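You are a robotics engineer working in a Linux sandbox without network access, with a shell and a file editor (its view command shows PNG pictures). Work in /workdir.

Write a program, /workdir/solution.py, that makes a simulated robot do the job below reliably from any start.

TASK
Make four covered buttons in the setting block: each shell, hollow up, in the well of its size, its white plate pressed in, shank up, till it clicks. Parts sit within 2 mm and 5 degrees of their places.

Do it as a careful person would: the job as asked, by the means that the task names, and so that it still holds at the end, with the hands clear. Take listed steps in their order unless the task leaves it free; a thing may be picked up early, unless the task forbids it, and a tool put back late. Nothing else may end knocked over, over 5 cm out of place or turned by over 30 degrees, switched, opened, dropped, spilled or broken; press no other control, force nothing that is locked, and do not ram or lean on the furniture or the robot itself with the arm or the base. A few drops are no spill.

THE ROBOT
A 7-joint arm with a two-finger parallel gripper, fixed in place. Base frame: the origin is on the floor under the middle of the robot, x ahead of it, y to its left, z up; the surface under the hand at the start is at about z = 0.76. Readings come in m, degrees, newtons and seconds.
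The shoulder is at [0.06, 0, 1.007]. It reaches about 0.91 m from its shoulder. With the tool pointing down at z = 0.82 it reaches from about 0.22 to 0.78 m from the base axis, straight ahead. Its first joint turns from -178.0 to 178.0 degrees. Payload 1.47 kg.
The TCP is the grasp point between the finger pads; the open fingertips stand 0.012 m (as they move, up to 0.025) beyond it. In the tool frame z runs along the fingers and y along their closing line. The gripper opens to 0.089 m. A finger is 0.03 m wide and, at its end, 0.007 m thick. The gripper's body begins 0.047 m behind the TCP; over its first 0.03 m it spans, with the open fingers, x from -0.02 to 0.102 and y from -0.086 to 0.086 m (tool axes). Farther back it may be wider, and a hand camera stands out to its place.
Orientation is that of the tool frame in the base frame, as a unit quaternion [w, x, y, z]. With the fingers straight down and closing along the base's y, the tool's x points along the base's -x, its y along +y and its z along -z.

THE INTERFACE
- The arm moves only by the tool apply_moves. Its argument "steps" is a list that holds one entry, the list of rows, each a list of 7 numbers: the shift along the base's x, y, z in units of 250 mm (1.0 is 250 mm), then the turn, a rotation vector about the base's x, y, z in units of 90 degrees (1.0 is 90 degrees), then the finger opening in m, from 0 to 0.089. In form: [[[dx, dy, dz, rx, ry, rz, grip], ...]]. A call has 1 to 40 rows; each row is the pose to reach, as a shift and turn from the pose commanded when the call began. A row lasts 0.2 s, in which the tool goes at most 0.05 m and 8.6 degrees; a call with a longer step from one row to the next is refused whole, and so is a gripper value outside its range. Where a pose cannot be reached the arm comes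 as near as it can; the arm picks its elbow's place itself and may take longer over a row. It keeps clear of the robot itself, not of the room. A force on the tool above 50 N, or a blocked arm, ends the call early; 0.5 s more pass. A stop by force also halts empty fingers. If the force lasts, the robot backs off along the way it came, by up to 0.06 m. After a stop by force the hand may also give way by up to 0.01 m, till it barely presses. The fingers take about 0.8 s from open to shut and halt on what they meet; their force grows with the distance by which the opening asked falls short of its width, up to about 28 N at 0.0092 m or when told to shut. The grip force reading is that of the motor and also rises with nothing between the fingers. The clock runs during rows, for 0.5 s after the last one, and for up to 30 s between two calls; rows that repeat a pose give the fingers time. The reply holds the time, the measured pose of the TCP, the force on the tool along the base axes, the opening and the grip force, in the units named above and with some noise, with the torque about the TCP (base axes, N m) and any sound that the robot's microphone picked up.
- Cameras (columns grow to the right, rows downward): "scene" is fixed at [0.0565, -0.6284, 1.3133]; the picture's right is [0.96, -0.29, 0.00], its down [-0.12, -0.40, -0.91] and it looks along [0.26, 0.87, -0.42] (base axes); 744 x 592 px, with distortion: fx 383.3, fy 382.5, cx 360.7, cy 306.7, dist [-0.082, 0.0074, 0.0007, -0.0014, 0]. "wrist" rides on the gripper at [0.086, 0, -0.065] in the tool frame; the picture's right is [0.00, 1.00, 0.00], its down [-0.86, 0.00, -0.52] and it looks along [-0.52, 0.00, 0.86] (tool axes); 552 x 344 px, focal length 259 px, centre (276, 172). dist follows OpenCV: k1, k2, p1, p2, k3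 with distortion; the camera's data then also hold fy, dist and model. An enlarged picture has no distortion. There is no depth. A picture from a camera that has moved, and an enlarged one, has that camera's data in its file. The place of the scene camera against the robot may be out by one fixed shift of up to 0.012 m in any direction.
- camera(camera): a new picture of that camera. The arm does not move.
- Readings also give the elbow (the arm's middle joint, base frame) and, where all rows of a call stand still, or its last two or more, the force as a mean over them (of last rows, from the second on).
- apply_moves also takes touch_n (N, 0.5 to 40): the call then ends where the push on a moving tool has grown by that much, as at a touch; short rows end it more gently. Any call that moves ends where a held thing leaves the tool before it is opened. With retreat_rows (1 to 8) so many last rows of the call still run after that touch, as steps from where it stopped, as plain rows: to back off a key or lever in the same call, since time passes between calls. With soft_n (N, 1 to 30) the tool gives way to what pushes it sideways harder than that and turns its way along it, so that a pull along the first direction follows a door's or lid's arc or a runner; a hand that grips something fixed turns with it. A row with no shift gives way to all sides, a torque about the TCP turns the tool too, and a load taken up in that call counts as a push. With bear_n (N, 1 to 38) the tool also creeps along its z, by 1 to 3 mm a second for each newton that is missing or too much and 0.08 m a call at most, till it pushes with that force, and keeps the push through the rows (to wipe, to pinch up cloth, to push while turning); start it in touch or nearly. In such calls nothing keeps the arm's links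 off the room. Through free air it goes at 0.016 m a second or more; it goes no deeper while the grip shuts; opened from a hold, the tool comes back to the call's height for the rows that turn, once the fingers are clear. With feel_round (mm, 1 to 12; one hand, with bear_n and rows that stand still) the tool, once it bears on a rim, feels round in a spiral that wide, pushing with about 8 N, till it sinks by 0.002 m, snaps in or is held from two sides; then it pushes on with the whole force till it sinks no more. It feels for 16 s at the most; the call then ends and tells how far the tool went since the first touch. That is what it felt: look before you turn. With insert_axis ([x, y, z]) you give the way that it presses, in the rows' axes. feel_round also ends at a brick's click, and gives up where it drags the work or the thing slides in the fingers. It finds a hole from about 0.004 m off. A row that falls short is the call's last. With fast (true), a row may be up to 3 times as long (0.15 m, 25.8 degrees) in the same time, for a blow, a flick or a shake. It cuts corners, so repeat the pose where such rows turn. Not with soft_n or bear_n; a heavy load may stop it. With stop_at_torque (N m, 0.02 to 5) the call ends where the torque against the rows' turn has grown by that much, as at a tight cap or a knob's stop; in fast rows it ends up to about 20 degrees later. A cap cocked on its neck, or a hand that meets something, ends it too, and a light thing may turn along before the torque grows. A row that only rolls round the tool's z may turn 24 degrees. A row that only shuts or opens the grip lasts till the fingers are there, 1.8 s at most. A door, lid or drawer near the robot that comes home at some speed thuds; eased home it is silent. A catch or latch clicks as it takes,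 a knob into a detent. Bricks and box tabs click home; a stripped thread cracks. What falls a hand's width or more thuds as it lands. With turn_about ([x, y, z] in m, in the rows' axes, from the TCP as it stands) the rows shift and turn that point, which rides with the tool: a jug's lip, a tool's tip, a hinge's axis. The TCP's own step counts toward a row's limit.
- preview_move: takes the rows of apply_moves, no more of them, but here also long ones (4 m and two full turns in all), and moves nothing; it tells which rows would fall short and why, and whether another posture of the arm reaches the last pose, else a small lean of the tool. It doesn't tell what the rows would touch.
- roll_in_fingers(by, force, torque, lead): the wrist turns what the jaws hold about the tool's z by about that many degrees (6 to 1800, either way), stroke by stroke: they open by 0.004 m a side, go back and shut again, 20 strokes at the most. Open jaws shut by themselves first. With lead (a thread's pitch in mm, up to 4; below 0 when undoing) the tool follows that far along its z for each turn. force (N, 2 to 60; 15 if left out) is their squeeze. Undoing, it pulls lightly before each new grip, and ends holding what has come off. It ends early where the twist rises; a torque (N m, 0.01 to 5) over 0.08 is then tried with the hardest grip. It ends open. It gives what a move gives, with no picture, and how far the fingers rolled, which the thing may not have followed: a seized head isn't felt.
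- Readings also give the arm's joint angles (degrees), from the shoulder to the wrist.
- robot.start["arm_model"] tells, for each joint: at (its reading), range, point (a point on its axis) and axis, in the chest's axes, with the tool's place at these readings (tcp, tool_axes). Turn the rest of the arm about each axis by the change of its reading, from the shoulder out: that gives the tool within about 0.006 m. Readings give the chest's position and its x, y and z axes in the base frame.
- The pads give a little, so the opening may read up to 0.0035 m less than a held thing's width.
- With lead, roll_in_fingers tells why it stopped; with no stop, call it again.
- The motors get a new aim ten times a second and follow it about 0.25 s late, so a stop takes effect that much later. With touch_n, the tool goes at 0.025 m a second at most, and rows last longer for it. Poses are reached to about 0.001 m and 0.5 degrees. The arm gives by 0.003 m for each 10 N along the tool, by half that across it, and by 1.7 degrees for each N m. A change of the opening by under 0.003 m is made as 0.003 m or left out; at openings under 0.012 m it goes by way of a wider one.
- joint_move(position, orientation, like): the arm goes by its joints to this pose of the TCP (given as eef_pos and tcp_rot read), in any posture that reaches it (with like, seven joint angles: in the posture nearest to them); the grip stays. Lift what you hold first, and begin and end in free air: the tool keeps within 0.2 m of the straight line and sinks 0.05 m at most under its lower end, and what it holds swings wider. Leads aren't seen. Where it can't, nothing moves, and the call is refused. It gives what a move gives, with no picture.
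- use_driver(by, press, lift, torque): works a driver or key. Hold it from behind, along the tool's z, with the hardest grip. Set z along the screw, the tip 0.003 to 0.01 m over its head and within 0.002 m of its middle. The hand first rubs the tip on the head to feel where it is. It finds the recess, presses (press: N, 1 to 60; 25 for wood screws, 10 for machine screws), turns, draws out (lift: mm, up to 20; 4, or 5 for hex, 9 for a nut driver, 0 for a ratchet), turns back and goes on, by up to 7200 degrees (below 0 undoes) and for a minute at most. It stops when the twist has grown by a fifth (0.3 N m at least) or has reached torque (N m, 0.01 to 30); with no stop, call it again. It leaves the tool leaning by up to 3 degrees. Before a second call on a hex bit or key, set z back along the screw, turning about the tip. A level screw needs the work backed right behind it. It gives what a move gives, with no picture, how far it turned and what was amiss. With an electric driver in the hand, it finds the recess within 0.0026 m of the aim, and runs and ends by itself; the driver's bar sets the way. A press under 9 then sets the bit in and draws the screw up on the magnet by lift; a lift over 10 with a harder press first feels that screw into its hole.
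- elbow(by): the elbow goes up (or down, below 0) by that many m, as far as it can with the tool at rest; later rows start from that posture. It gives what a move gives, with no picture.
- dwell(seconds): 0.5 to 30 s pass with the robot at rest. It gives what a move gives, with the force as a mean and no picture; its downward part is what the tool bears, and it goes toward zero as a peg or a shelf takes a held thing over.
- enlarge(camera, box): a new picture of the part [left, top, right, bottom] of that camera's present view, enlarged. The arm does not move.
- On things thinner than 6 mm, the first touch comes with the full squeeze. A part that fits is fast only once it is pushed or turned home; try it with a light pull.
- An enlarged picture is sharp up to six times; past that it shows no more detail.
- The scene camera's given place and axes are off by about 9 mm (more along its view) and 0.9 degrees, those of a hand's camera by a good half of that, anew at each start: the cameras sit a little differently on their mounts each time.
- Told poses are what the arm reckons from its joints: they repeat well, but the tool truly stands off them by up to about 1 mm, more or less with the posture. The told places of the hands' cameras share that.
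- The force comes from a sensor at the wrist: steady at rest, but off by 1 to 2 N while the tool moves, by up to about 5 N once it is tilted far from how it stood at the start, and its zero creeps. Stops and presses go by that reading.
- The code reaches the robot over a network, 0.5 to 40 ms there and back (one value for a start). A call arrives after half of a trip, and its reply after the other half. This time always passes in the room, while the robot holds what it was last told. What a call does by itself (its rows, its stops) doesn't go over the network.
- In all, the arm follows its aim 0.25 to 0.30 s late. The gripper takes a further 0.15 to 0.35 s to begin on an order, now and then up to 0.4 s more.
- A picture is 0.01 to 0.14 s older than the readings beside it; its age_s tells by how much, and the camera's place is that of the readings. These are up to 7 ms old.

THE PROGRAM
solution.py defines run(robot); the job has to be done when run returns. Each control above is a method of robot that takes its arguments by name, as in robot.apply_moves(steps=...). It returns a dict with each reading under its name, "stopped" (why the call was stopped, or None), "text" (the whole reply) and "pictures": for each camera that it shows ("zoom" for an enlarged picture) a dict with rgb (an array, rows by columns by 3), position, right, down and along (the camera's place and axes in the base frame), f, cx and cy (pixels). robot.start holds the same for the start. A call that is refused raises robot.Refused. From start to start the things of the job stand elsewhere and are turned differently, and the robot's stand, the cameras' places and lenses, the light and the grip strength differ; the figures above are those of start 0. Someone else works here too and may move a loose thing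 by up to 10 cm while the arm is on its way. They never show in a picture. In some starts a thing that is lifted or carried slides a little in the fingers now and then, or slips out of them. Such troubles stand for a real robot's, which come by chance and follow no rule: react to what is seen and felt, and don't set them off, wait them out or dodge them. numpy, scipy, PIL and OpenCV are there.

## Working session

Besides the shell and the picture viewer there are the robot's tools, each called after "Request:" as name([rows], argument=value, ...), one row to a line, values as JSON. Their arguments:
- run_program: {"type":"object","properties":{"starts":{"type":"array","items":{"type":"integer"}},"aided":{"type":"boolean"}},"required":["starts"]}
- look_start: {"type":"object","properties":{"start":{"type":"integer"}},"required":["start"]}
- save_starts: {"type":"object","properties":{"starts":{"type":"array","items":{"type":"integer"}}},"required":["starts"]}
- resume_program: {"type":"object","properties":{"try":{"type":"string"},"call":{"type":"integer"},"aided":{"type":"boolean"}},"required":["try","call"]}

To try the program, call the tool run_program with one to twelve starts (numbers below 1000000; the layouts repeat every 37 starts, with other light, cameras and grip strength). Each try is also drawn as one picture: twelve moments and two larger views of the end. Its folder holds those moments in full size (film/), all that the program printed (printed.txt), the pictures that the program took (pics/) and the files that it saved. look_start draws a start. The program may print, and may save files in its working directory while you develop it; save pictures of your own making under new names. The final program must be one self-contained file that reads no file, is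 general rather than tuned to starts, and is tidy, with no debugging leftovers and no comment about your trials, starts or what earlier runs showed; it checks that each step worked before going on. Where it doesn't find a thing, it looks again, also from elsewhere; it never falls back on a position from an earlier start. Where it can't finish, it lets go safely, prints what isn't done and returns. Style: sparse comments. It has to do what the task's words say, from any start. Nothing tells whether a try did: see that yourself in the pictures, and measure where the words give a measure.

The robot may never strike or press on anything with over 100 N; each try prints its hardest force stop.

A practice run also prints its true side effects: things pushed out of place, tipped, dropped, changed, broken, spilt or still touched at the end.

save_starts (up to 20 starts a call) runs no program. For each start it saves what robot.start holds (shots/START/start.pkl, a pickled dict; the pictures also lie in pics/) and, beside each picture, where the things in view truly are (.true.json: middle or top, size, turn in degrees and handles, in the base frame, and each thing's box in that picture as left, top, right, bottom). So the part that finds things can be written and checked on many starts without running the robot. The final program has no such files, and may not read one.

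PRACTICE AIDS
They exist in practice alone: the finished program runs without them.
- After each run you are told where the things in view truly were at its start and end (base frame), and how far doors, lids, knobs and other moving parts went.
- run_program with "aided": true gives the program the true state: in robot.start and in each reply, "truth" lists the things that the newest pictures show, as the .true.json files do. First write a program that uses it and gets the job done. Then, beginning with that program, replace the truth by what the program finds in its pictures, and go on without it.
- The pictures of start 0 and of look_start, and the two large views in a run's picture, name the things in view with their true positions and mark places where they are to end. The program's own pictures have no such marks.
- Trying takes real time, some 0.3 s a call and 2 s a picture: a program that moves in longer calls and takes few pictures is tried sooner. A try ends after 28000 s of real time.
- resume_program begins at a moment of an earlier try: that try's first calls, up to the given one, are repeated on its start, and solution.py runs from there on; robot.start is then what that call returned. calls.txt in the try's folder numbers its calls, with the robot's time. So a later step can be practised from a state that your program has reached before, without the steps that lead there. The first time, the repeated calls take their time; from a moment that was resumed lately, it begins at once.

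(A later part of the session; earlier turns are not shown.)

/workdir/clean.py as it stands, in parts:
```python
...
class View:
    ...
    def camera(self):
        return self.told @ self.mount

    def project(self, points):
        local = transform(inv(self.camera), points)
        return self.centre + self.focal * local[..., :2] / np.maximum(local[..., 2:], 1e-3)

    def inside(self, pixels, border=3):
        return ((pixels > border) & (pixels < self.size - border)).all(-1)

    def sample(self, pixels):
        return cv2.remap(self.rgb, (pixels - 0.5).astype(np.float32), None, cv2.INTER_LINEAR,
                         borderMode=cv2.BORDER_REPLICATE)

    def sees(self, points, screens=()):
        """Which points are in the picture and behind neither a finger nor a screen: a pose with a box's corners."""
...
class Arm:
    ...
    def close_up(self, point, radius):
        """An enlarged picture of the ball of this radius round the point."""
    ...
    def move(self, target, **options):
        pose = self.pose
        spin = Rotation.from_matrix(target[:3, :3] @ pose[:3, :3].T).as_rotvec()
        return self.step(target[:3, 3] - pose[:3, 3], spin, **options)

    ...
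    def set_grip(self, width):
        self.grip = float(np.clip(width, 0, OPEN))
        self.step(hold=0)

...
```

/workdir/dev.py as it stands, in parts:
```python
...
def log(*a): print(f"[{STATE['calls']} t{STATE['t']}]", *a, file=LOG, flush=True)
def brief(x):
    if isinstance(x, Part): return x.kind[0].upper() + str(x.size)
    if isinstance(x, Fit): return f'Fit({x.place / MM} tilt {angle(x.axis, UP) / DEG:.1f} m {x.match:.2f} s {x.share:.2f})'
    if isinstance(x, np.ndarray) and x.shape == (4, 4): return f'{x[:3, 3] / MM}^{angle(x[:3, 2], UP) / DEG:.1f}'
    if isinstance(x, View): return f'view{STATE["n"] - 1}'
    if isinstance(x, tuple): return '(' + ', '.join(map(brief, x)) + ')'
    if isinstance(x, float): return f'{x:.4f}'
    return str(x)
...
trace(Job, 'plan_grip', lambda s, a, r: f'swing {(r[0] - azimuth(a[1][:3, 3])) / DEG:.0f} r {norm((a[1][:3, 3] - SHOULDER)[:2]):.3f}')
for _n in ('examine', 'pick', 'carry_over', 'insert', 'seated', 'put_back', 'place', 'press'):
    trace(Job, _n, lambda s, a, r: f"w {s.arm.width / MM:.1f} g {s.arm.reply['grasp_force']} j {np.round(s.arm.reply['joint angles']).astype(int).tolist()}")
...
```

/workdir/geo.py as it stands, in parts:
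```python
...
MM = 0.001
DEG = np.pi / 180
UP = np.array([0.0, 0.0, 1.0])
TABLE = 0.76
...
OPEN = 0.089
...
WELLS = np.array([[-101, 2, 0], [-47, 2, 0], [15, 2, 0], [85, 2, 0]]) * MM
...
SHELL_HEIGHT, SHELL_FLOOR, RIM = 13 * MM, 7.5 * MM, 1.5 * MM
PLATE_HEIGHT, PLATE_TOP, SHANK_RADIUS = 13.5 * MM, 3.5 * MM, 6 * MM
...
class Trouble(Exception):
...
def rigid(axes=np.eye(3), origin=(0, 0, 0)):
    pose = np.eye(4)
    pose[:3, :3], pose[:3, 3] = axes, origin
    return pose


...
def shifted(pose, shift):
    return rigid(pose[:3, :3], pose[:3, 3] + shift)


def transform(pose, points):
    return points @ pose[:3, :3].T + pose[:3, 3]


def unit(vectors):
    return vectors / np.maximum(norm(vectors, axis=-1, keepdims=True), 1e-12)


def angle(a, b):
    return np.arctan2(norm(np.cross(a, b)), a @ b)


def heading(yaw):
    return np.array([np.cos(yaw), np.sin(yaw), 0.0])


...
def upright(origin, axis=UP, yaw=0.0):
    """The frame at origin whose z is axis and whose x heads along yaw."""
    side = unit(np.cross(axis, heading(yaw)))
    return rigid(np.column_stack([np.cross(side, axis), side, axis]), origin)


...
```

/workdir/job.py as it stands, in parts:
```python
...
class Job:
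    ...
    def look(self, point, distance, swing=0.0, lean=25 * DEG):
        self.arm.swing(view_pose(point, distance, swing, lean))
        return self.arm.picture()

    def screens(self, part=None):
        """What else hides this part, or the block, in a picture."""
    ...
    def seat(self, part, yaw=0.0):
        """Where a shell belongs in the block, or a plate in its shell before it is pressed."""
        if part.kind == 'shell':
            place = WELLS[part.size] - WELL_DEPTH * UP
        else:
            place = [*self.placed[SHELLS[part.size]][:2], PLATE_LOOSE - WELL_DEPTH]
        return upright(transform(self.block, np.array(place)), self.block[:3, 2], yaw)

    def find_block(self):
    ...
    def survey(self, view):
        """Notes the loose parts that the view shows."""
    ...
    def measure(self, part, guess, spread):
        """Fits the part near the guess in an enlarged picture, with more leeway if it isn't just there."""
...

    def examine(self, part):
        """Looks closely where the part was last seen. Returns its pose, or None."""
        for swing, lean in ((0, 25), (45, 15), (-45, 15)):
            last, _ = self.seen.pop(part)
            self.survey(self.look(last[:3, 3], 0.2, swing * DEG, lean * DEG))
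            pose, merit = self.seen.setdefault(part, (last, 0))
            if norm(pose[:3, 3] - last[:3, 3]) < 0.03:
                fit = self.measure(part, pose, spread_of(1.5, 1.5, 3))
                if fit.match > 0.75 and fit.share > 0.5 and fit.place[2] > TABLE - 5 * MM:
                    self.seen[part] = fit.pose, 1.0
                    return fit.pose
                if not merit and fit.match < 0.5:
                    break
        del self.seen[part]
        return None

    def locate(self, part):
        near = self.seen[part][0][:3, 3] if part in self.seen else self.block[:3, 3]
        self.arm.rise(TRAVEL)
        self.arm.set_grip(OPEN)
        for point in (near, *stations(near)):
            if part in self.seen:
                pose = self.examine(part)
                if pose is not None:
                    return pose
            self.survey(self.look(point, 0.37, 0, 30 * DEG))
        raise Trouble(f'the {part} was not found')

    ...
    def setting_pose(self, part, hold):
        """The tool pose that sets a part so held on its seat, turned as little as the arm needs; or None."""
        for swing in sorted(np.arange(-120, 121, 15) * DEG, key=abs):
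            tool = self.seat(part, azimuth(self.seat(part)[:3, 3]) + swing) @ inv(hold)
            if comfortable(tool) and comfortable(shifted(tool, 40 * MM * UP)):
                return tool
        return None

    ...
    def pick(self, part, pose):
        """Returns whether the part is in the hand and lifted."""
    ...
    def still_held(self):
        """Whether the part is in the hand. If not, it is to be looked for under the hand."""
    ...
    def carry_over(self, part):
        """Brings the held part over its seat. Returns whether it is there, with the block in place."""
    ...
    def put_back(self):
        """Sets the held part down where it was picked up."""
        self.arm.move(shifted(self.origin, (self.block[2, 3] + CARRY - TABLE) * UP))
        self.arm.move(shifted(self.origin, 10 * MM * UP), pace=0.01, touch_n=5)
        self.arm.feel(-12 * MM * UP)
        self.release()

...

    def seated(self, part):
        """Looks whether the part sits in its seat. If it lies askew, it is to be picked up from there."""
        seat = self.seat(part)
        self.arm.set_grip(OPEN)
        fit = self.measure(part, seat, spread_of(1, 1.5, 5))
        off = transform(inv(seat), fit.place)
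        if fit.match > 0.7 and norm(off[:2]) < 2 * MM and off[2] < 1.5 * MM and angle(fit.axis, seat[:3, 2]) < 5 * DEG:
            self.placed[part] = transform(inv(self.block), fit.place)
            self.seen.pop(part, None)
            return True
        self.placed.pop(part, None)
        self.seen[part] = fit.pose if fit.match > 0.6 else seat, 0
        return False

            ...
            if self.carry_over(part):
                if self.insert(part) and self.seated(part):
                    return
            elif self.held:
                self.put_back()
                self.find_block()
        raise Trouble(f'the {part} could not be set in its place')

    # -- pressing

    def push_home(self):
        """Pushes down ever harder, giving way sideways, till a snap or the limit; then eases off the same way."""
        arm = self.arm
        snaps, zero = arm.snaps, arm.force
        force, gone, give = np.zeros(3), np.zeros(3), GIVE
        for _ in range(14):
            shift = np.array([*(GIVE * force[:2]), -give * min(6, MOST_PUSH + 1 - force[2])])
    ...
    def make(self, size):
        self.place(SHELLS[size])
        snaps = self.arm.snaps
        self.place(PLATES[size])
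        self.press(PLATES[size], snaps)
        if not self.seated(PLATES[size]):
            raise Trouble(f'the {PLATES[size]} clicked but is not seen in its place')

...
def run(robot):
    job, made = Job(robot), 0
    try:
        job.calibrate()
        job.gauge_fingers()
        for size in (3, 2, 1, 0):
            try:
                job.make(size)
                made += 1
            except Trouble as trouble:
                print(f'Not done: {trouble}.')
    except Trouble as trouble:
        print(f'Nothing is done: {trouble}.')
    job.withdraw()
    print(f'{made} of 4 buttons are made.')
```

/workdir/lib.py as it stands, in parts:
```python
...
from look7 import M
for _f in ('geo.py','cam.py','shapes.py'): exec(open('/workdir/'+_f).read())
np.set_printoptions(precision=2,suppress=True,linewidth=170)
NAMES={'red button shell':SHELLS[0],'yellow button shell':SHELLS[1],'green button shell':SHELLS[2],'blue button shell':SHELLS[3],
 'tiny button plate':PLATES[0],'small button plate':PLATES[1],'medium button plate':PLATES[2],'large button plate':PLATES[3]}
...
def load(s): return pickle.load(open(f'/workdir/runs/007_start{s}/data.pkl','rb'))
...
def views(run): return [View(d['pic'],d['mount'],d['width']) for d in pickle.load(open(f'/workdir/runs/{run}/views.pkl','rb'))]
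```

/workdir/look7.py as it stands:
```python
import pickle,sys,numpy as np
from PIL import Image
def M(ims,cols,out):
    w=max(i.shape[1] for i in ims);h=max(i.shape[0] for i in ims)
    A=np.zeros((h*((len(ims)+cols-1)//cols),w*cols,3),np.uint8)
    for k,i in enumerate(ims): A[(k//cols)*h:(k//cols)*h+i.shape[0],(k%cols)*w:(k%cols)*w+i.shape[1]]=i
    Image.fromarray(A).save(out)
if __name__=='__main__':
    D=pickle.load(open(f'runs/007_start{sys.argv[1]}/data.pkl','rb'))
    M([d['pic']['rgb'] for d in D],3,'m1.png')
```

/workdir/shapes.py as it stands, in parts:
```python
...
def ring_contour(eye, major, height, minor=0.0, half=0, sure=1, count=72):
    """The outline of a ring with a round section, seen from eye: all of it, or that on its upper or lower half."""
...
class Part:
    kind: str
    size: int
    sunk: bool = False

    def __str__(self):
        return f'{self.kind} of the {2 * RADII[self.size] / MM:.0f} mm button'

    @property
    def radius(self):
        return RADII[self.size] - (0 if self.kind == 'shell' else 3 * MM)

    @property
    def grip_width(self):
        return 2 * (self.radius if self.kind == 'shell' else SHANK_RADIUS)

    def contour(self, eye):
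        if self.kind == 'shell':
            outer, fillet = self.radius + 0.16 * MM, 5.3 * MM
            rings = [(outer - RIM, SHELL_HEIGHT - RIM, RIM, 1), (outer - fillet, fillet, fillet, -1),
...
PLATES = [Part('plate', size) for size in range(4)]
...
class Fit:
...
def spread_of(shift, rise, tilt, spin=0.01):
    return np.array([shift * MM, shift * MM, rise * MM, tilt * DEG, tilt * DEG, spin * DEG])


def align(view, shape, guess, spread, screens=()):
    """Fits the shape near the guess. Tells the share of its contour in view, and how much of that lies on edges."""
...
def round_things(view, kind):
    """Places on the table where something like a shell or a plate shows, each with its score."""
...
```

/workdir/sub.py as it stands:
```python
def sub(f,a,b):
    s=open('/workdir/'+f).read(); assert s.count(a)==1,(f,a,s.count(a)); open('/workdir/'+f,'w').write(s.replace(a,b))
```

View /workdir/m1.png

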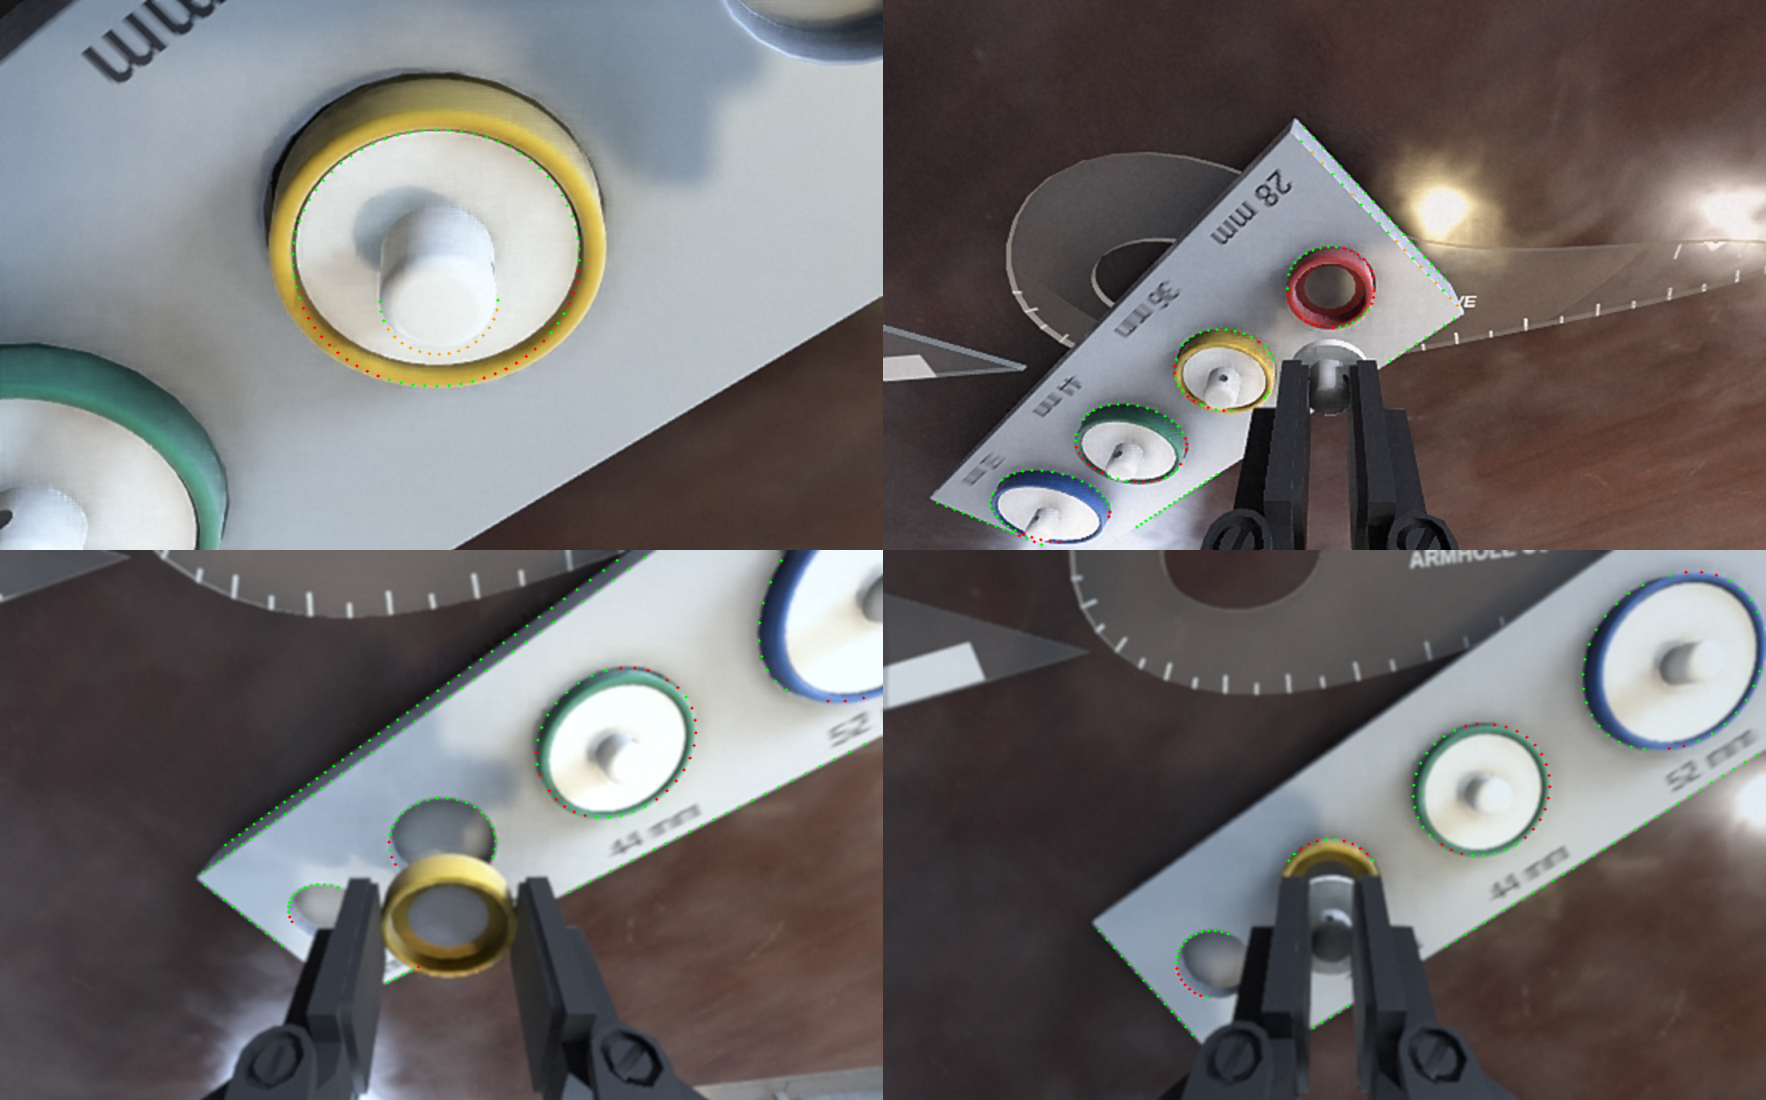

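```bash
cd /workdir && python3 - <<'E'
from sub import sub
sub('job.py',"fit = self.measure(part, seat, spread_of(1, 1.5, 5))","fit = self.measure(part, seat, spread_of(1, 1, 3))")
s=open('job.py').read()
a=s.index('    def examine(self, part):'); b=s.index('    def locate(self, part):')
s=s[:a]+'''    def rummage(self, part, view, near):
        """The best fit of the part, askew or on top of something, among the round things near this place."""
        eye, best = view.camera[:3, 3], Fit(upright(near))
        axes = [UP] + [unit(UP + 0.35 * heading(yaw)) for yaw in np.arange(0, 360, 60) * DEG]
        for point in [near] + [point for point, _ in round_things(view, part.kind)]:
            ray = (eye - point) / (eye - point)[2]
            middles = [point + (TABLE + height * MM - point[2]) * ray for height in (7, 16, 25, 34)]
            if min(norm((middle - near)[:2]) for middle in middles) > 0.06:
                continue
            zoom = self.arm.close_up(point, part.radius + 20 * MM)
            fits = [align(zoom, part, upright(middle - 6 * MM * axis, axis), spread_of(3, 3, 7), self.screens(part))
                    for middle in middles for axis in axes]
            fit = self.measure(part, max(fits, key=lambda fit: fit.match * fit.share).pose, spread_of(1.5, 2, 4))
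            if fit.plausible and fit.match > best.match:
                best = fit
        return best

    def examine(self, part):
        """Looks closely where the part was last seen. Returns its pose, or None."""
        for swing, lean in ((0, 25), (45, 15), (-45, 15)):
            last, _ = self.seen.pop(part)
            view = self.look(last[:3, 3], 0.2, swing * DEG, lean * DEG)
            self.survey(view)
            pose, merit = self.seen.setdefault(part, (last, 0))
            if norm(pose[:3, 3] - last[:3, 3]) < 0.03:
                fit = self.measure(part, pose, spread_of(1.5, 1.5, 3))
                if not (fit.plausible and fit.match > 0.75):
                    fit = self.rummage(part, view, pose[:3, 3])
                if fit.match > 0.75:
                    self.seen[part] = fit.pose, 1.0
                    return fit.pose
                if not merit and fit.match < 0.5:
                    break
        del self.seen[part]
        return None

'''+s[b:]
a=s.index('    def seated(self, part):'); b=s.index('    # -- pressing')
s=s[:a]+'''    def sits(self, part, pose):
        """Whether a part at this pose is in its seat, which is then noted."""
        off = inv(self.seat(part)) @ pose
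        if norm(off[:2, 3]) < 2 * MM and abs(off[2, 3] + 1 * MM) < 2.5 * MM and angle(off[:3, 2], UP) < 5 * DEG:
            self.placed[part] = transform(inv(self.block), pose[:3, 3])
            self.seen.pop(part, None)
            return True
        self.placed.pop(part, None)
        self.seen[part] = pose, 0
        return False

    def seated(self, part):
        """Looks whether the part under the hand is in its seat."""
        self.arm.set_grip(OPEN)
        fit = self.measure(part, self.seat(part), spread_of(1, 1, 3))
        if fit.match > 0.7:
            return self.sits(part, fit.pose)
        self.seen[part] = self.seat(part), 0
        return False

    def place(self, part):
        for _ in range(6):
            pose = self.locate(part)
            if self.sits(part, pose):
                return
            if not self.pick(part, pose):
                continue
            if self.carry_over(part):
                if self.insert(part) and self.seated(part):
                    return
            elif self.held:
                self.put_back()
                self.find_block()
        raise Trouble(f'the {part} could not be set in its place')

'''+s[b:]
open('job.py','w').write(s)
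sub('shapes.py',"""    @property
    def axis(self):
        return self.pose[:3, 2]
""","""    @property
    def plausible(self):
        return self.share > 0.5 and -5 * MM < self.place[2] - TABLE < 42 * MM
""")
sub('job.py',"""        if not self.seated(PLATES[size]):
""","""        if not (self.seated(PLATES[size]) or self.sits(PLATES[size], self.locate(PLATES[size]))):
""")
sub('job.py',"""            except Trouble as trouble:
                print(f'Not done: {trouble}.')
    except Trouble as trouble:
        print(f'Nothing is done: {trouble}.')
""","""            except Trouble as trouble:
                print(f'Not done: {trouble}.')
    except (Trouble, robot.Refused) as trouble:
        print(f'Stopped: {trouble}.')
""")
sub('dev.py',"tilt {angle(x.axis, UP)","tilt {angle(x.pose[:3, 2], UP)")
sub('dev.py',"r.axis)","r.pose[:3, 2])")
sub('dev.py',"for _n in ('examine',","for _n in ('rummage', 'examine',")
E
cat > inject.py <<'E'

# ================================================================ development only: self-made faults
PLAN = {}
_carry, _insert, _gauge = Job.carry_over, Job.insert, Job.gauge_fingers
def carry(self, part):
    f = PLAN.get(brief(part))
    if f and f[0] == 'drop':
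        del PLAN[brief(part)]
        arm = self.arm; here = (arm.pose @ self.held[1])[:3, 3]
        if f[1] is None: goal = (here + self.seat(part)[:3, 3]) / 2
        else: goal = transform(self.block, WELLS[part.size] + np.array([*f[1], 0]) * MM)
        tool = self.setting_pose(part, self.held[1])
        arm.move(shifted(tool, np.array([*goal[:2], here[2]]) - self.seat(part)[:3, 3]))
        grip = arm.grip; arm.set_grip(part.grip_width + 6 * MM); arm.set_grip(grip)
        log('  !! INJECT drop', brief(part), f)
        return self.still_held()
    return _carry(self, part)
def insert(self, part):
    f = PLAN.get(brief(part))
    if f and f[0] == 'miss':
        del PLAN[brief(part)]; log('  !! INJECT miss', brief(part), f)
        def wrong():
            p, h = self.held; self.held = p, h @ rigid(origin=np.array([*f[1], 0]) * MM)
        self.check_hold = wrong
        try: return _insert(self, part)
        finally: del self.check_hold
    return _insert(self, part)
Job.carry_over, Job.insert = carry, insert
_run2 = run
def run(robot):
    rng = np.random.default_rng(int(np.asarray(robot.start['pictures']['wrist']['rgb']).sum()))
    for name in ('S3', 'P3', 'S2', 'P2', 'S1', 'P1', 'S0', 'P0'):
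        u = rng.random(); d = heading(rng.uniform(0, 6.28))[:2]
        if u < .12: PLAN[name] = ('drop', None)
        elif u < .24: PLAN[name] = ('drop', (d * rng.uniform(0, 2)).round(1))
        elif u < .5: PLAN[name] = ('drop', (d * rng.uniform(5, 40)).round(1))
        elif u < .7: PLAN[name] = ('miss', (d * rng.uniform(2.5, 6)).round(1))
    _run2(robot)
E
cat > build.sh <<'E'
#!/bin/bash
cd /workdir
cat geo.py cam.py shapes.py arm.py job.py > clean.py
if [ "$1" = final ]; then cp clean.py solution.py; elif [ "$1" = inject ]; then cat clean.py dev.py inject.py > solution.py; else cat clean.py dev.py > solution.py; fi
python3 -m pyflakes clean.py 2>/dev/null; python3 -m py_compile solution.py && wc -l clean.py
E
grep -n "\.axis" clean.py job.py shapes.py | head; ./build.sh inject
```

```text
clean.py:947:        if fit.match > 0.7 and norm(off[:2]) < 2 * MM and off[2] < 1.5 * MM and angle(fit.axis, seat[:3, 2]) < 5 * DEG:
1057 clean.py
```

Request:
run_program(starts=[12,15,16,17], aided=true)

```text
start 12: the program ran to its end; ended at 665 s after 500 calls; force stops 0; side effects: none; picture: runs/013_start12/film.png
truly, at the start (base frame, m): setting block middle [0.606, 0.408, 0.77], turned -50.0 degrees; red button shell middle [0.485, 0.591, 0.766], turned -25.0 degrees; yellow button shell middle [0.364, 0.554, 0.766], turned 52.0 degrees; green button shell middle [0.274, 0.615, 0.766], turned -46.0 degrees; blue button shell middle [0.407, 0.433, 0.766], turned -78.0 degrees; tiny button plate middle [0.679, 0.216, 0.767], turned 27.0 degrees; small button plate middle [0.62, 0.243, 0.767], turned -143.0 degrees; medium button plate middle [0.751, 0.187, 0.767], turned 100.0 degrees; large button plate middle [0.823, 0.258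, 0.767], turned -64.0 degrees
truly, at the end (base frame, m): setting block middle [0.606, 0.408, 0.77], turned -50.0 degrees; red button shell middle [0.542, 0.486, 0.78], turned -29.0 degrees; yellow button shell middle [0.577, 0.445, 0.78], turned -7.0 degrees; green button shell middle [0.618, 0.398, 0.78], turned -100.0 degrees; blue button shell middle [0.663, 0.344, 0.78], turned -106.0 degrees; tiny button plate middle [0.542, 0.486, 0.788], turned 60.0 degrees; small button plate middle [0.577, 0.445, 0.788], turned -123.0 degrees; medium button plate middle [0.618, 0.398, 0.788], turned 116.0 degrees; large button plate middle [0.663, 0.344, 0.788], turned -47.0 degrees; french curve middle [0.66, 0.547, 0.761], turned -49.0 degrees; set square middle [0.494, 0.779, 0.761], turned -41.0 degrees
4 of 4 buttons are made.

start 15: the program ran to its end; ended at 601 s after 474 calls; force stops 0; side effects: none; picture: runs/013_start15/film.png
truly, at the start (base frame, m): setting block middle [0.586, 0.342, 0.77], turned -47.0 degrees; red button shell middle [0.402, 0.454, 0.766], turned -79.0 degrees; yellow button shell middle [0.371, 0.39, 0.766], turned -65.0 degrees; green button shell middle [0.364, 0.578, 0.766], turned -179.0 degrees; blue button shell middle [0.598, 0.113, 0.766], turned -52.0 degrees; tiny button plate middle [0.473, 0.325, 0.767], turned 78.0 degrees; small button plate middle [0.566, 0.48, 0.767], turned 65.0 degrees; medium button plate middle [0.845, 0.145, 0.767], turned -73.0 degrees; large button plate middle [0.491, 0.222, 0.767], turned -77.0 degrees
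truly, at the end (base frame, m): setting block middle [0.586, 0.342, 0.77], turned -47.0 degrees; red button shell middle [0.519, 0.418, 0.78], turned -18.0 degrees; yellow button shell middle [0.556, 0.378, 0.78], turned -83.0 degrees; green button shell middle [0.598, 0.333, 0.78], turned 153.0 degrees; blue button shell middle [0.646, 0.282, 0.78], turned 54.0 degrees; tiny button plate middle [0.519, 0.418, 0.788], turned 77.0 degrees; small button plate middle [0.556, 0.378, 0.788], turned 57.0 degrees; medium button plate middle [0.598, 0.333, 0.788], turned -82.0 degrees; large button plate middle [0.646, 0.282, 0.788], turned -80.0 degrees; french curve middle [0.73, 0.405, 0.761], turned -49.0 degrees; set square middle [0.564, 0.638, 0.761], turned -41.0 degrees; measurement slip middle [0.657, 0.806, 0.76], its own corners [[0.657, 0.716, 0.76], [0.743, 0.776, 0.76], [0.658, 0.897, 0.76], [0.572, 0.837, 0.76]], 100% lying open
4 of 4 buttons are made.

start 16: the program ran to its end; ended at 631 s after 482 calls; force stops 0; side effects: none; picture: runs/013_start16/film.png
truly, at the start (base frame, m): setting block middle [0.482, 0.378, 0.77], turned 33.0 degrees; red button shell middle [0.323, 0.592, 0.766], turned 172.0 degrees; yellow button shell middle [0.396, 0.543, 0.766], turned 22.0 degrees; green button shell middle [0.304, 0.694, 0.766], turned 22.0 degrees; blue button shell middle [0.349, 0.429, 0.766], turned -166.0 degrees; tiny button plate middle [0.559, 0.291, 0.767], turned 93.0 degrees; small button plate middle [0.478, 0.529, 0.767], turned -70.0 degrees; medium button plate middle [0.765, 0.288, 0.767], turned 146.0 degrees; large button plate middle [0.598, 0.193, 0.767], turned 145.0 degrees; french curve middle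 [0.624, 0.511, 0.761], turned -49.0 degrees
truly, at the end (base frame, m): setting block middle [0.482, 0.378, 0.77], turned 33.0 degrees; red button shell middle [0.396, 0.325, 0.78], turned 147.0 degrees; yellow button shell middle [0.442, 0.354, 0.78], turned 6.0 degrees; green button shell middle [0.494, 0.388, 0.78], turned 30.0 degrees; blue button shell middle [0.553, 0.426, 0.78], turned 178.0 degrees; tiny button plate middle [0.396, 0.325, 0.788], turned 110.0 degrees; small button plate middle [0.442, 0.354, 0.788], turned -85.0 degrees; medium button plate middle [0.494, 0.388, 0.788], turned -141.0 degrees; large button plate middle [0.553, 0.426, 0.788], turned 169.0 degrees; french curve middle [0.624, 0.511, 0.761], turned -49.0 degrees
4 of 4 buttons are made.

start 17: the program ran to its end; ended at 741 s after 606 calls; force stops 0; side effects: none; picture: runs/013_start17/film.png
truly, at the start (base frame, m): setting block middle [0.413, 0.623, 0.771], turned -4.0 degrees; red button shell middle [0.222, 0.589, 0.766], turned -126.0 degrees; yellow button shell middle [0.315, 0.496, 0.766], turned 103.0 degrees; green button shell middle [0.479, 0.301, 0.766], turned 133.0 degrees; blue button shell middle [0.323, 0.392, 0.766], turned -53.0 degrees; tiny button plate middle [0.729, 0.114, 0.767], turned 134.0 degrees; small button plate middle [0.796, 0.196, 0.767], turned 152.0 degrees; medium button plate middle [0.692, 0.29, 0.767], turned 85.0 degrees; large button plate middle [0.507, 0.42, 0.767], turned 154.0 degrees
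truly, at the end (base frame, m): setting block middle [0.413, 0.623, 0.771], turned -4.0 degrees; red button shell middle [0.312, 0.633, 0.78], turned -119.0 degrees; yellow button shell middle [0.365, 0.629, 0.781], turned 114.0 degrees; green button shell middle [0.428, 0.624, 0.782], turned -142.0 degrees; blue button shell middle [0.497, 0.619, 0.782], turned 46.0 degrees; tiny button plate middle [0.255, 0.633, 0.768], turned -40.0 degrees; small button plate middle [0.796, 0.196, 0.767], turned 152.0 degrees; large button plate middle [0.497, 0.619, 0.791], turned 164.0 degrees; set square middle [0.489, 0.706, 0.761], turned -44.0 degrees; french curve middle [0.66, 0.476, 0.761], turned -49.0 degrees; measurement slip middle [0.587, 0.877, 0.76], its own corners [[0.586, 0.786, 0.76], [0.672, 0.847, 0.76], [0.587, 0.968, 0.76], [0.501, 0.908, 0.76]], 100% lying open
Not done: the plate of the 44 mm button could not be set in its place.
Not done: the plate of the 36 mm button could not be set in its place.
Not done: the plate of the 28 mm button could not be set in its place.
1 of 4 buttons are made.
```

```bash
cd /workdir && grep -c "\.axis" clean.py; python3 digest.py 013 | grep -v "seated.*False\|carry_over.*False" | sed 's/ w [0-9.]* g.*j \[[^]]*\]//; s/^ *//' | cut -c1-190
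```

```text
0
013_start12 [498 t662.4] solve_mount 6 misfit 0.30 ['0. min 0.94 e extra 0.14 
[60 t81.5]   !! INJECT drop S3 ('drop', array([16.8,  3.5])) e1.2>1.2 
[114 t150.1]   !! INJECT drop P3 ('drop', array([-34.8,  -2.3])) 
[120 t155.0] measure P3 -> Fit([637.11 370.35 782.16] tilt 13.9 m 1.00 s 1.00) view23 moved [-0.25  0.92  3.23] tilt 13.9 TRUE [638. 371. 791.] foot 777 tilt 14 P3:9x[-4.19 -2.33 24.26] 
[184 t247.4]   !! INJECT drop S2 ('drop', None) e2.5>1.0 
[241 t319.9]   !! INJECT drop P2 ('drop', array([ 0.3, -0.7])) P2:8x[-3.51 -1.8 21.56] 
[287 t381.1]   !! INJECT miss S1 ('miss', array([2.9, 1.7])) e4.4>3.9 
[298 t396.6] measure S1 -> Fit([575.4  443.66 773.53] tilt 3.9 m 0.89 s 0.83) view52 moved [-1.04 -1.74  1.5 ] tilt 3.7 TRUE [577. 444. 781.] foot 772 tilt 6 
[350 t463.3]   !! INJECT drop P1 ('drop', array([12.6,  6.2])) 
[356 t469.0] measure P1 -> Fit([591.02 439.49 783.7 ] tilt 0.3 m 1.00 s 1.00) view63 moved [0.06 0.22 2.89] tilt 0.2 TRUE [592. 439. 793.] foot 786 tilt 0 P1:9x[-2.4 -2.14 24.47] e2.0>1.9 
[448 t592.1]   !! INJECT drop P0 ('drop', array([-8.8, 23.4])) 
[467 t619.8] check_block -> True [605.31 408.31 779.41]^0.2 m 0.78 P0:9x[-2.29 -2.12 23.83]
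013_start15 [472 t599.1] solve_mount 6 misfit 0.28 ['0. min 0.97 e extra 0.63 
[60 t81.9]   !! INJECT drop S3 ('drop', array([ 9.9, -5. ])) 
[66 t86.7] measure S3 -> Fit([649.93 274.55 776.42] tilt 6.0 m 0.86 s 1.00) view14 moved [-0.39  3.06 -3.47] tilt 6.0 TRUE [649. 275. 784.] foot 771 tilt 11 
[71 t93.4] measure S3 -> Fit([649.87 274.6  776.62] tilt 10.5 m 0.95 s 1.00) view15 moved [-0.05  0.02  0.21] tilt 4.5 TRUE [649. 275. 784.] foot 771 tilt 11 e2.9>1.6 
[109 t145.3]   !! INJECT miss P3 ('miss', array([-2.5,  2.4])) e3.4>3.2 
[123 t161.4] measure P3 -> Fit([651.43 281.35 784.74] tilt 7.5 m 0.97 s 1.00) view24 moved [ 5.15 -0.29  2.47] tilt 7.6 TRUE [650. 282. 792.] foot 780 tilt 9 
[189 t240.7]   !! INJECT miss S2 ('miss', array([-4.3, -0.5])) e6.1>4.2 e-0.6>-0.6 P2:7x[-4.61 -2.76 19.94] 
[270 t346.7]   !! INJECT miss S1 ('miss', array([-2.1,  4.2])) e6.0>5.8 
[281 t361.1] measure S1 -> Fit([558.77 376.31 774.75] tilt 9.5 m 0.94 s 0.92) view53 moved [ 3.1  -1.29  1.9 ] tilt 9.6 TRUE [558. 377. 782.] foot 772 tilt 10 
[380 t483.4]   !! INJECT drop S0 ('drop', None) 
[399 t509.6] check_block -> True [586.7  342.22 779.59]^0.0 m 0.77 e2.9>0.7 
[422 t536.0] measure P0 -> Fit([471.04 324.   759.  ] tilt 0.9 m 0.26 s 1.00) view80 moved [-1.56 -0.66  0.29] tilt 0.4 TRUE [407. 339. 767.] foot 760 tilt 0 
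[422 t536.0] pick P0 -> False P0:6x[-3.98 -2.87 17. ]
013_start16 [480 t628.3] solve_mount 6 misfit 0.35 ['0. min 0.89 e extra 0.68 e1.7>1.5 
[91 t123.7]   !! INJECT drop P3 ('drop', array([-16.7,   2.4])) 
[97 t129.3] measure P3 -> Fit([538.46 417.33 784.01] tilt 0.4 m 1.00 s 1.00) view20 moved [ 0.61 -0.39  5.29] tilt 0.4 TRUE [538. 418. 793.] foot 787 tilt 0 e-0.5>-0.5 P3:7x[-3.63 -2.84 19.9
[150 t199.2] measure S2 -> Fit([304.21 693.6  759.2 ] tilt 0.7 m 0.00 s 1.00) view31 moved [-0.  0.  0.] tilt 0.0 TRUE [357. 654. 767.] foot 760 tilt 0 
[150 t199.2] pick S2 -> False 
[174 t231.2]   !! INJECT miss S2 ('miss', array([-4.8,  1.5])) e6.4>6.3 
[185 t245.8] measure S2 -> Fit([499.64 388.86 775.36] tilt 11.2 m 0.92 s 1.00) view37 moved [5.39 1.94 3.63] tilt 11.2 TRUE [499. 390. 783.] foot 772 tilt 11 
[224 t288.3] measure P2 -> Fit([765.64 286.84 758.6 ] tilt 0.2 m 1.00 s 1.00) view45 moved [-0.18 -0.08 -2.37] tilt 0.2 TRUE [765. 288. 767.] foot 760 tilt 0 
[239 t312.2]   !! INJECT drop P2 ('drop', array([-3.2, 31. ])) 
[275 t359.5] check_block -> True [482.6  377.27 778.81]^0.0 m 0.75 P2:6x[-2.61 -2.46 17.3 ] 
[306 t405.0]   !! INJECT drop S1 ('drop', array([-17.5,  10.5])) e3.1>1.8 
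[358 t469.6]   !! INJECT drop P1 ('drop', array([-17. ,  34.6])) e-0.5>-0.5 
[391 t507.5] check_block -> True [482.82 377.34 779.  ]^0.0 m 0.77 P1:7x[-3.29 -4.04 23.81] e3.1>0.8 
[459 t601.0]   !! INJECT drop P0 ('drop', array([-0.7, -1.5])) P0:5x[-2.42 -2.22 15.99]
013_start17 [604 t737.9] solve_mount 6 misfit 0.26 ['0. min 0.89 e extra 0.21 
[63 t87.5]   !! INJECT drop S3 ('drop', array([14.1, -0.4])) 
[69 t92.4] measure S3 -> Fit([510.97 618.   780.89] tilt 15.3 m 0.93 s 1.00) view15 moved [-2.31  0.53 -0.45] tilt 15.3 TRUE [509. 618. 788.] foot 773 tilt 16 
[82 t111.7] check_block -> True [413.7  622.35 781.32]^0.5 m 0.77 e2.8>2.6 
[130 t169.5] check_block -> True [413.72 622.56 780.99]^0.5 m 0.71 P3:7x[-1.91 -2.02 15.17] 
[163 t218.8]   !! INJECT drop S2 ('drop', array([-1. , -1.5])) 
[169 t223.8] measure S2 -> Fit([428.27 623.14 777.62] tilt 2.1 m 0.88 s 1.00) view33 moved [ 0.35  1.04 -3.37] tilt 2.1 TRUE [427. 623. 783.] foot 774 tilt 7 
[181 t241.4] measure S2 -> Fit([424.5  613.81 808.24] tilt 7.5 m 0.99 s 0.93) view36 moved [-0.56 -0.97 -0.73] tilt 7.1 TRUE [423. 615. 815.] foot 805 tilt 8 e4.2>4.1 
[199 t261.9] measure P2 -> Fit([313.86 494.64 758.09] tilt 8.8 m 0.88 s 1.00) view39 moved [ 4.14 10.09 -2.63] tilt 7.5 TRUE [692. 290. 767.] foot 760 tilt 0 
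[205 t269.5] measure P2 -> Fit([311.01 494.29 757.96] tilt 9.5 m 0.72 s 0.81) view40 moved [-2.84 -0.36  0.28] tilt 0.8 TRUE [692. 290. 767.] foot 760 tilt 0 
[208 t274.2] pick P2 -> False 
[221 t288.6] measure P2 -> Fit([311.02 493.96 758.25] tilt 9.1 m 0.71 s 0.81) view43 moved [-2.91 -0.29  0.24] tilt 2.1 TRUE [692. 290. 767.] foot 760 tilt 0 
[226 t295.4] pick P2 -> False 
[239 t308.8] measure P2 -> Fit([313.28 495.16 759.85] tilt 5.2 m 0.79 s 0.85) view46 moved [-0.63  1.2   1.52] tilt 11.9 TRUE [692. 290. 767.] foot 760 tilt 0 
[244 t316.1] pick P2 -> False 
[257 t330.2] measure P2 -> Fit([313.65 497.16 758.31] tilt 7.0 m 0.57 s 0.90) view49 moved [-0.56  2.8  -0.1 ] tilt 0.4 TRUE [692. 290. 767.] foot 760 tilt 0 
[257 t330.2] pick P2 -> False 
[270 t344.4] measure P2 -> Fit([312.79 496.28 758.5 ] tilt 5.0 m 0.45 s 0.89) view52 moved [-1.53  1.87  0.24] tilt 1.6 TRUE [692. 290. 767.] foot 760 tilt 0 
[270 t344.4] pick P2 -> False 
[283 t358.4] measure P2 -> Fit([313.31 496.48 760.55] tilt 5.3 m 0.86 s 0.90) view55 moved [-0.63  2.36  2.09] tilt 10.5 TRUE [692. 290. 767.] foot 760 tilt 0 
[286 t363.9] pick P2 -> False 
[306 t390.4]   !! INJECT drop S1 ('drop', array([-11.9,  20.3])) e3.1>2.0 
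[348 t439.2] measure P1 -> Fit([222.49 587.75 755.93] tilt 1.4 m 0.94 s 1.00) view67 moved [ 0.95 -0.23 -4.45] tilt 2.0 TRUE [796. 196. 767.] foot 760 tilt 0 
[354 t446.4] measure P1 -> Fit([221.21 585.46 756.3 ] tilt 1.3 m 0.54 s 1.00) view68 moved [-1.27 -2.29  0.44] tilt 0.4 TRUE [796. 196. 767.] foot 760 tilt 0 
[354 t446.4] pick P1 -> False 
[367 t460.0] measure P1 -> Fit([220.35 585.86 756.1 ] tilt 0.8 m 0.58 s 1.00) view71 moved [-1.93 -1.79  0.36] tilt 0.3 TRUE [796. 196. 767.] foot 760 tilt 0 
[367 t460.0] pick P1 -> False 
[380 t473.4] measure P1 -> Fit([219.88 585.91 756.18] tilt 0.5 m 0.57 s 1.00) view74 moved [-2.39 -1.8   0.47] tilt 0.9 TRUE [796. 196. 767.] foot 760 tilt 0 
[380 t473.4] pick P1 -> False 
[393 t486.7] measure P1 -> Fit([220.91 585.31 756.02] tilt 1.1 m 0.61 s 1.00) view77 moved [-1.47 -2.25  0.34] tilt 0.6 TRUE [796. 196. 767.] foot 760 tilt 0 
[396 t491.4] pick P1 -> False 
[409 t504.8] measure P1 -> Fit([220.22 585.95 756.13] tilt 0.9 m 0.61 s 1.00) view80 moved [-2.04 -1.62  0.4 ] tilt 1.2 TRUE [796. 196. 767.] foot 760 tilt 0 
[412 t509.6] pick P1 -> False 
[425 t522.9] measure P1 -> Fit([220.62 585.56 756.06] tilt 0.7 m 0.58 s 1.00) view83 moved [-1.42 -2.3   0.41] tilt 0.8 TRUE [796. 196. 767.] foot 760 tilt 0 
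[425 t522.9] pick P1 -> False 
[444 t545.5]   !! INJECT miss S0 ('miss', array([-3.4, -0.4])) e5.8>5.1 
[488 t605.8]   !! INJECT drop P0 ('drop', array([-36.1,  -6.3])) 
[500 t617.3] measure P0 -> Fit([244.23 633.07 764.84] tilt 2.2 m 1.00 s 1.00) view98 moved [2.12 0.12 3.19] tilt 2.2 TRUE [243. 634. 767.] foot 760 tilt 180 
[506 t624.6] measure P0 -> Fit([242.92 632.12 765.26] tilt 2.7 m 0.85 s 1.00) view99 moved [-1.31 -0.96  0.4 ] tilt 0.6 TRUE [243. 634. 767.] foot 760 tilt 180 
[511 t633.7] pick P0 -> False 
[518 t640.1] measure P0 -> Fit([241.1  632.53 765.04] tilt 2.2 m 0.07 s 1.00) view101 moved [-3.14 -0.55  0.19] tilt 0.4 TRUE [255. 633. 768.] foot 753 tilt 117 
[520 t640.1] measure P0 -> Fit([241.97 630.62 770.32] tilt 18.1 m 0.12 s 1.00) view103 moved [-1.98 -1.08 -0.84] tilt 1.2 TRUE [255. 633. 768.] foot 753 tilt 117 
[522 t640.1] measure P0 -> Fit([258.44 631.63 761.16] tilt 23.9 m 0.28 s 1.00) view105 moved [0.05 0.08 0.07] tilt 1.6 TRUE [255. 633. 768.] foot 753 tilt 117 
[522 t640.1] examine P0 -> None 
[540 t658.9] measure P0 -> Fit([255.94 635.41 761.25] tilt 3.4 m 0.21 s 1.00) view111 moved [ 0.43 -0.07  0.51] tilt 3.4 TRUE [255. 633. 768.] foot 753 tilt 117 
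[542 t658.9] measure P0 -> Fit([258.97 633.53 763.26] tilt 23.7 m 0.25 s 1.00) view113 moved [-0.08 -0.15  0.19] tilt 0.8 TRUE [255. 633. 768.] foot 753 tilt 117 
[544 t658.9] measure P0 -> Fit([258.05 631.7  761.74] tilt 26.9 m 0.31 s 1.00) view115 moved [-0.1   0.    0.24] tilt 2.2 TRUE [255. 633. 768.] foot 753 tilt 117 
[552 t667.6] measure P0 -> Fit([313.65 635.74 789.95] tilt 14.7 m 0.82 s 1.00) view118 moved [0.83 1.56 0.87] tilt 7.4 TRUE [255. 633. 768.] foot 753 tilt 117 
[556 t675.9] pick P0 -> False 
[562 t681.1] measure P0 -> Fit([314.02 633.59 787.01] tilt 17.1 m 0.85 s 1.00) view120 moved [ 0.09 -0.43 -2.11] tilt 6.3 TRUE [255. 633. 768.] foot 753 tilt 117 
[567 t687.3] measure P0 -> Fit([314.3  633.88 786.93] tilt 15.7 m 0.63 s 1.00) view121 moved [ 0.25  0.31 -0.12] tilt 1.4 TRUE [255. 633. 768.] foot 753 tilt 117 
[572 t696.1] pick P0 -> False 
[578 t701.8] measure P0 -> Fit([314.54 633.64 790.24] tilt 8.8 m 0.83 s 1.00) view123 moved [ 1.4  -0.25  2.96] tilt 8.3 TRUE [255. 633. 768.] foot 753 tilt 117 
[583 t708.2] measure P0 -> Fit([314.53 635.26 789.9 ] tilt 9.1 m 0.79 s 1.00) view124 moved [-0.09  1.64 -0.24] tilt 0.3 TRUE [255. 633. 768.] foot 753 tilt 117 
[589 t718.0] pick P0 -> False 
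[600 t729.7] measure P0 -> Fit([314.57 635.29 790.05] tilt 8.8 m 0.75 s 1.00) view127 moved [-0.36  1.85 -0.25] tilt 0.6 TRUE [255. 633. 768.] foot 753 tilt 117 
[604 t737.9] pick P0 -> False
```

```bash
cd /workdir && cat > t24.py <<'E'
from lib import *
import glob
def sat(view,part,pose):
    ring=ring_contour(UP,part.radius-RIM,SHELL_HEIGHT if part.kind=='shell' else PLATE_TOP,count=36)[:,:3]
    P=transform(pose,ring); P=P[view.sees(P)]
    if len(P)<6: return None
    c=view.sample(view.project(P)[None])[0]
    return np.median(1-c.min(1)/np.maximum(c.max(1),1)), np.median(c.max(1))
for d in sorted(glob.glob('runs/01[023]*')):
    D=pickle.load(open(d+'/views.pkl','rb')); V=views(d[5:]); k0=next(i for i,x in enumerate(D) if abs(x['mount'][:3,3]).sum()>0)
    R={}
    for i in range(k0,len(V),2):
        v=V[i]
        for t in D[i]['truth']:
            p=NAMES.get(t['name'])
            if not p or t['tilt']>3: continue
            pose=upright(np.array(t['centre'])-.0066*UP)
            if not v.inside(v.project(pose[:3,3]),20) or norm(pose[:3,3]-v.camera[:3,3])>.45: continue
            f=align(v,p,pose,spread_of(1,1,1))
            if f.match<.7: continue
            s=sat(v,p,f.pose)
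            if s: R.setdefault('P' if p.kind=='plate' else 'S%d'%p.size,[]).append(s[0])
    print(d[5:],' '.join(f"{k} {min(x):.2f}/{np.median(x):.2f}/{max(x):.2f}" for k,x in sorted(R.items())))
E
python3 t24.py
```

```text
010_start0 P 0.00/0.06/0.12 S0 0.39/0.51/0.54 S1 0.38/0.53/0.60 S2 0.27/0.37/0.41 S3 0.39/0.56/0.58
010_start10 P 0.00/0.02/0.05 S0 0.44/0.57/0.66 S1 0.39/0.53/0.59 S2 0.25/0.34/0.41 S3 0.49/0.52/0.54
010_start13 P 0.01/0.03/0.08 S0 0.50/0.53/0.64 S1 0.35/0.51/0.65 S2 0.33/0.37/0.38 S3 0.38/0.43/0.45
010_start14 P 0.00/0.03/0.06 S0 0.47/0.54/0.62 S1 0.45/0.53/0.64 S2 0.32/0.36/0.37 S3 0.41/0.46/0.49
010_start20 P 0.00/0.01/0.13 S0 0.44/0.50/0.54 S1 0.26/0.37/0.66 S2 0.19/0.38/0.42 S3 0.36/0.48/0.55
010_start5 P 0.02/0.03/0.08 S0 0.54/0.58/0.64 S1 0.50/0.54/0.61 S2 0.41/0.41/0.41 S3 0.50/0.51/0.52
012_start1 P 0.03/0.04/0.13 S0 0.35/0.46/0.57 S1 0.22/0.46/0.52 S2 0.30/0.39/0.42 S3 0.46/0.53/0.59
012_start11 P 0.01/0.04/0.07 S0 0.34/0.51/0.55 S1 0.39/0.54/0.61 S2 0.25/0.33/0.40 S3 0.41/0.52/0.59
012_start2 P 0.01/0.05/0.10 S0 0.47/0.53/0.60 S1 0.35/0.49/0.62 S2 0.21/0.34/0.40 S3 0.45/0.46/0.52
012_start3 P 0.00/0.03/0.14 S0 0.28/0.40/0.56 S1 0.21/0.37/0.54 S2 0.34/0.36/0.40 S3 0.44/0.51/0.61
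012_start4 P 0.00/0.01/0.03 S0 0.34/0.40/0.61 S1 0.02/0.46/0.65 S2 0.30/0.30/0.37 S3 0.29/0.47/0.52
012_start6 P 0.00/0.04/0.15 S0 0.15/0.50/0.56 S1 0.44/0.50/0.54 S2 0.31/0.38/0.40 S3 0.44/0.56/0.59
012_start8 P 0.00/0.04/0.12 S0 0.40/0.55/0.61 S1 0.40/0.56/0.61 S2 0.25/0.37/0.38 S3 0.47/0.51/0.52
012_start9 P 0.00/0.03/0.13 S0 0.34/0.55/0.60 S1 0.07/0.53/0.58 S2 0.32/0.35/0.37 S3 0.30/0.46/0.48
013_start12 P 0.00/0.03/0.09 S0 0.51/0.56/0.62 S1 0.53/0.55/0.61 S2 0.32/0.35/0.42 S3 0.37/0.50/0.57
013_start15 P 0.00/0.04/0.12 S0 0.39/0.51/0.63 S1 0.23/0.55/0.60 S2 0.36/0.36/0.38 S3 0.17/0.47/0.50
013_start16 P 0.00/0.00/0.07 S0 0.37/0.45/0.55 S1 0.19/0.44/0.57 S2 0.32/0.34/0.39 S3 0.38/0.45/0.52
013_start17 P 0.00/0.02/0.09 S0 0.39/0.53/0.59 S1 0.37/0.45/0.58 S2 0.28/0.30/0.43 S3 0.52/0.57/0.61
```

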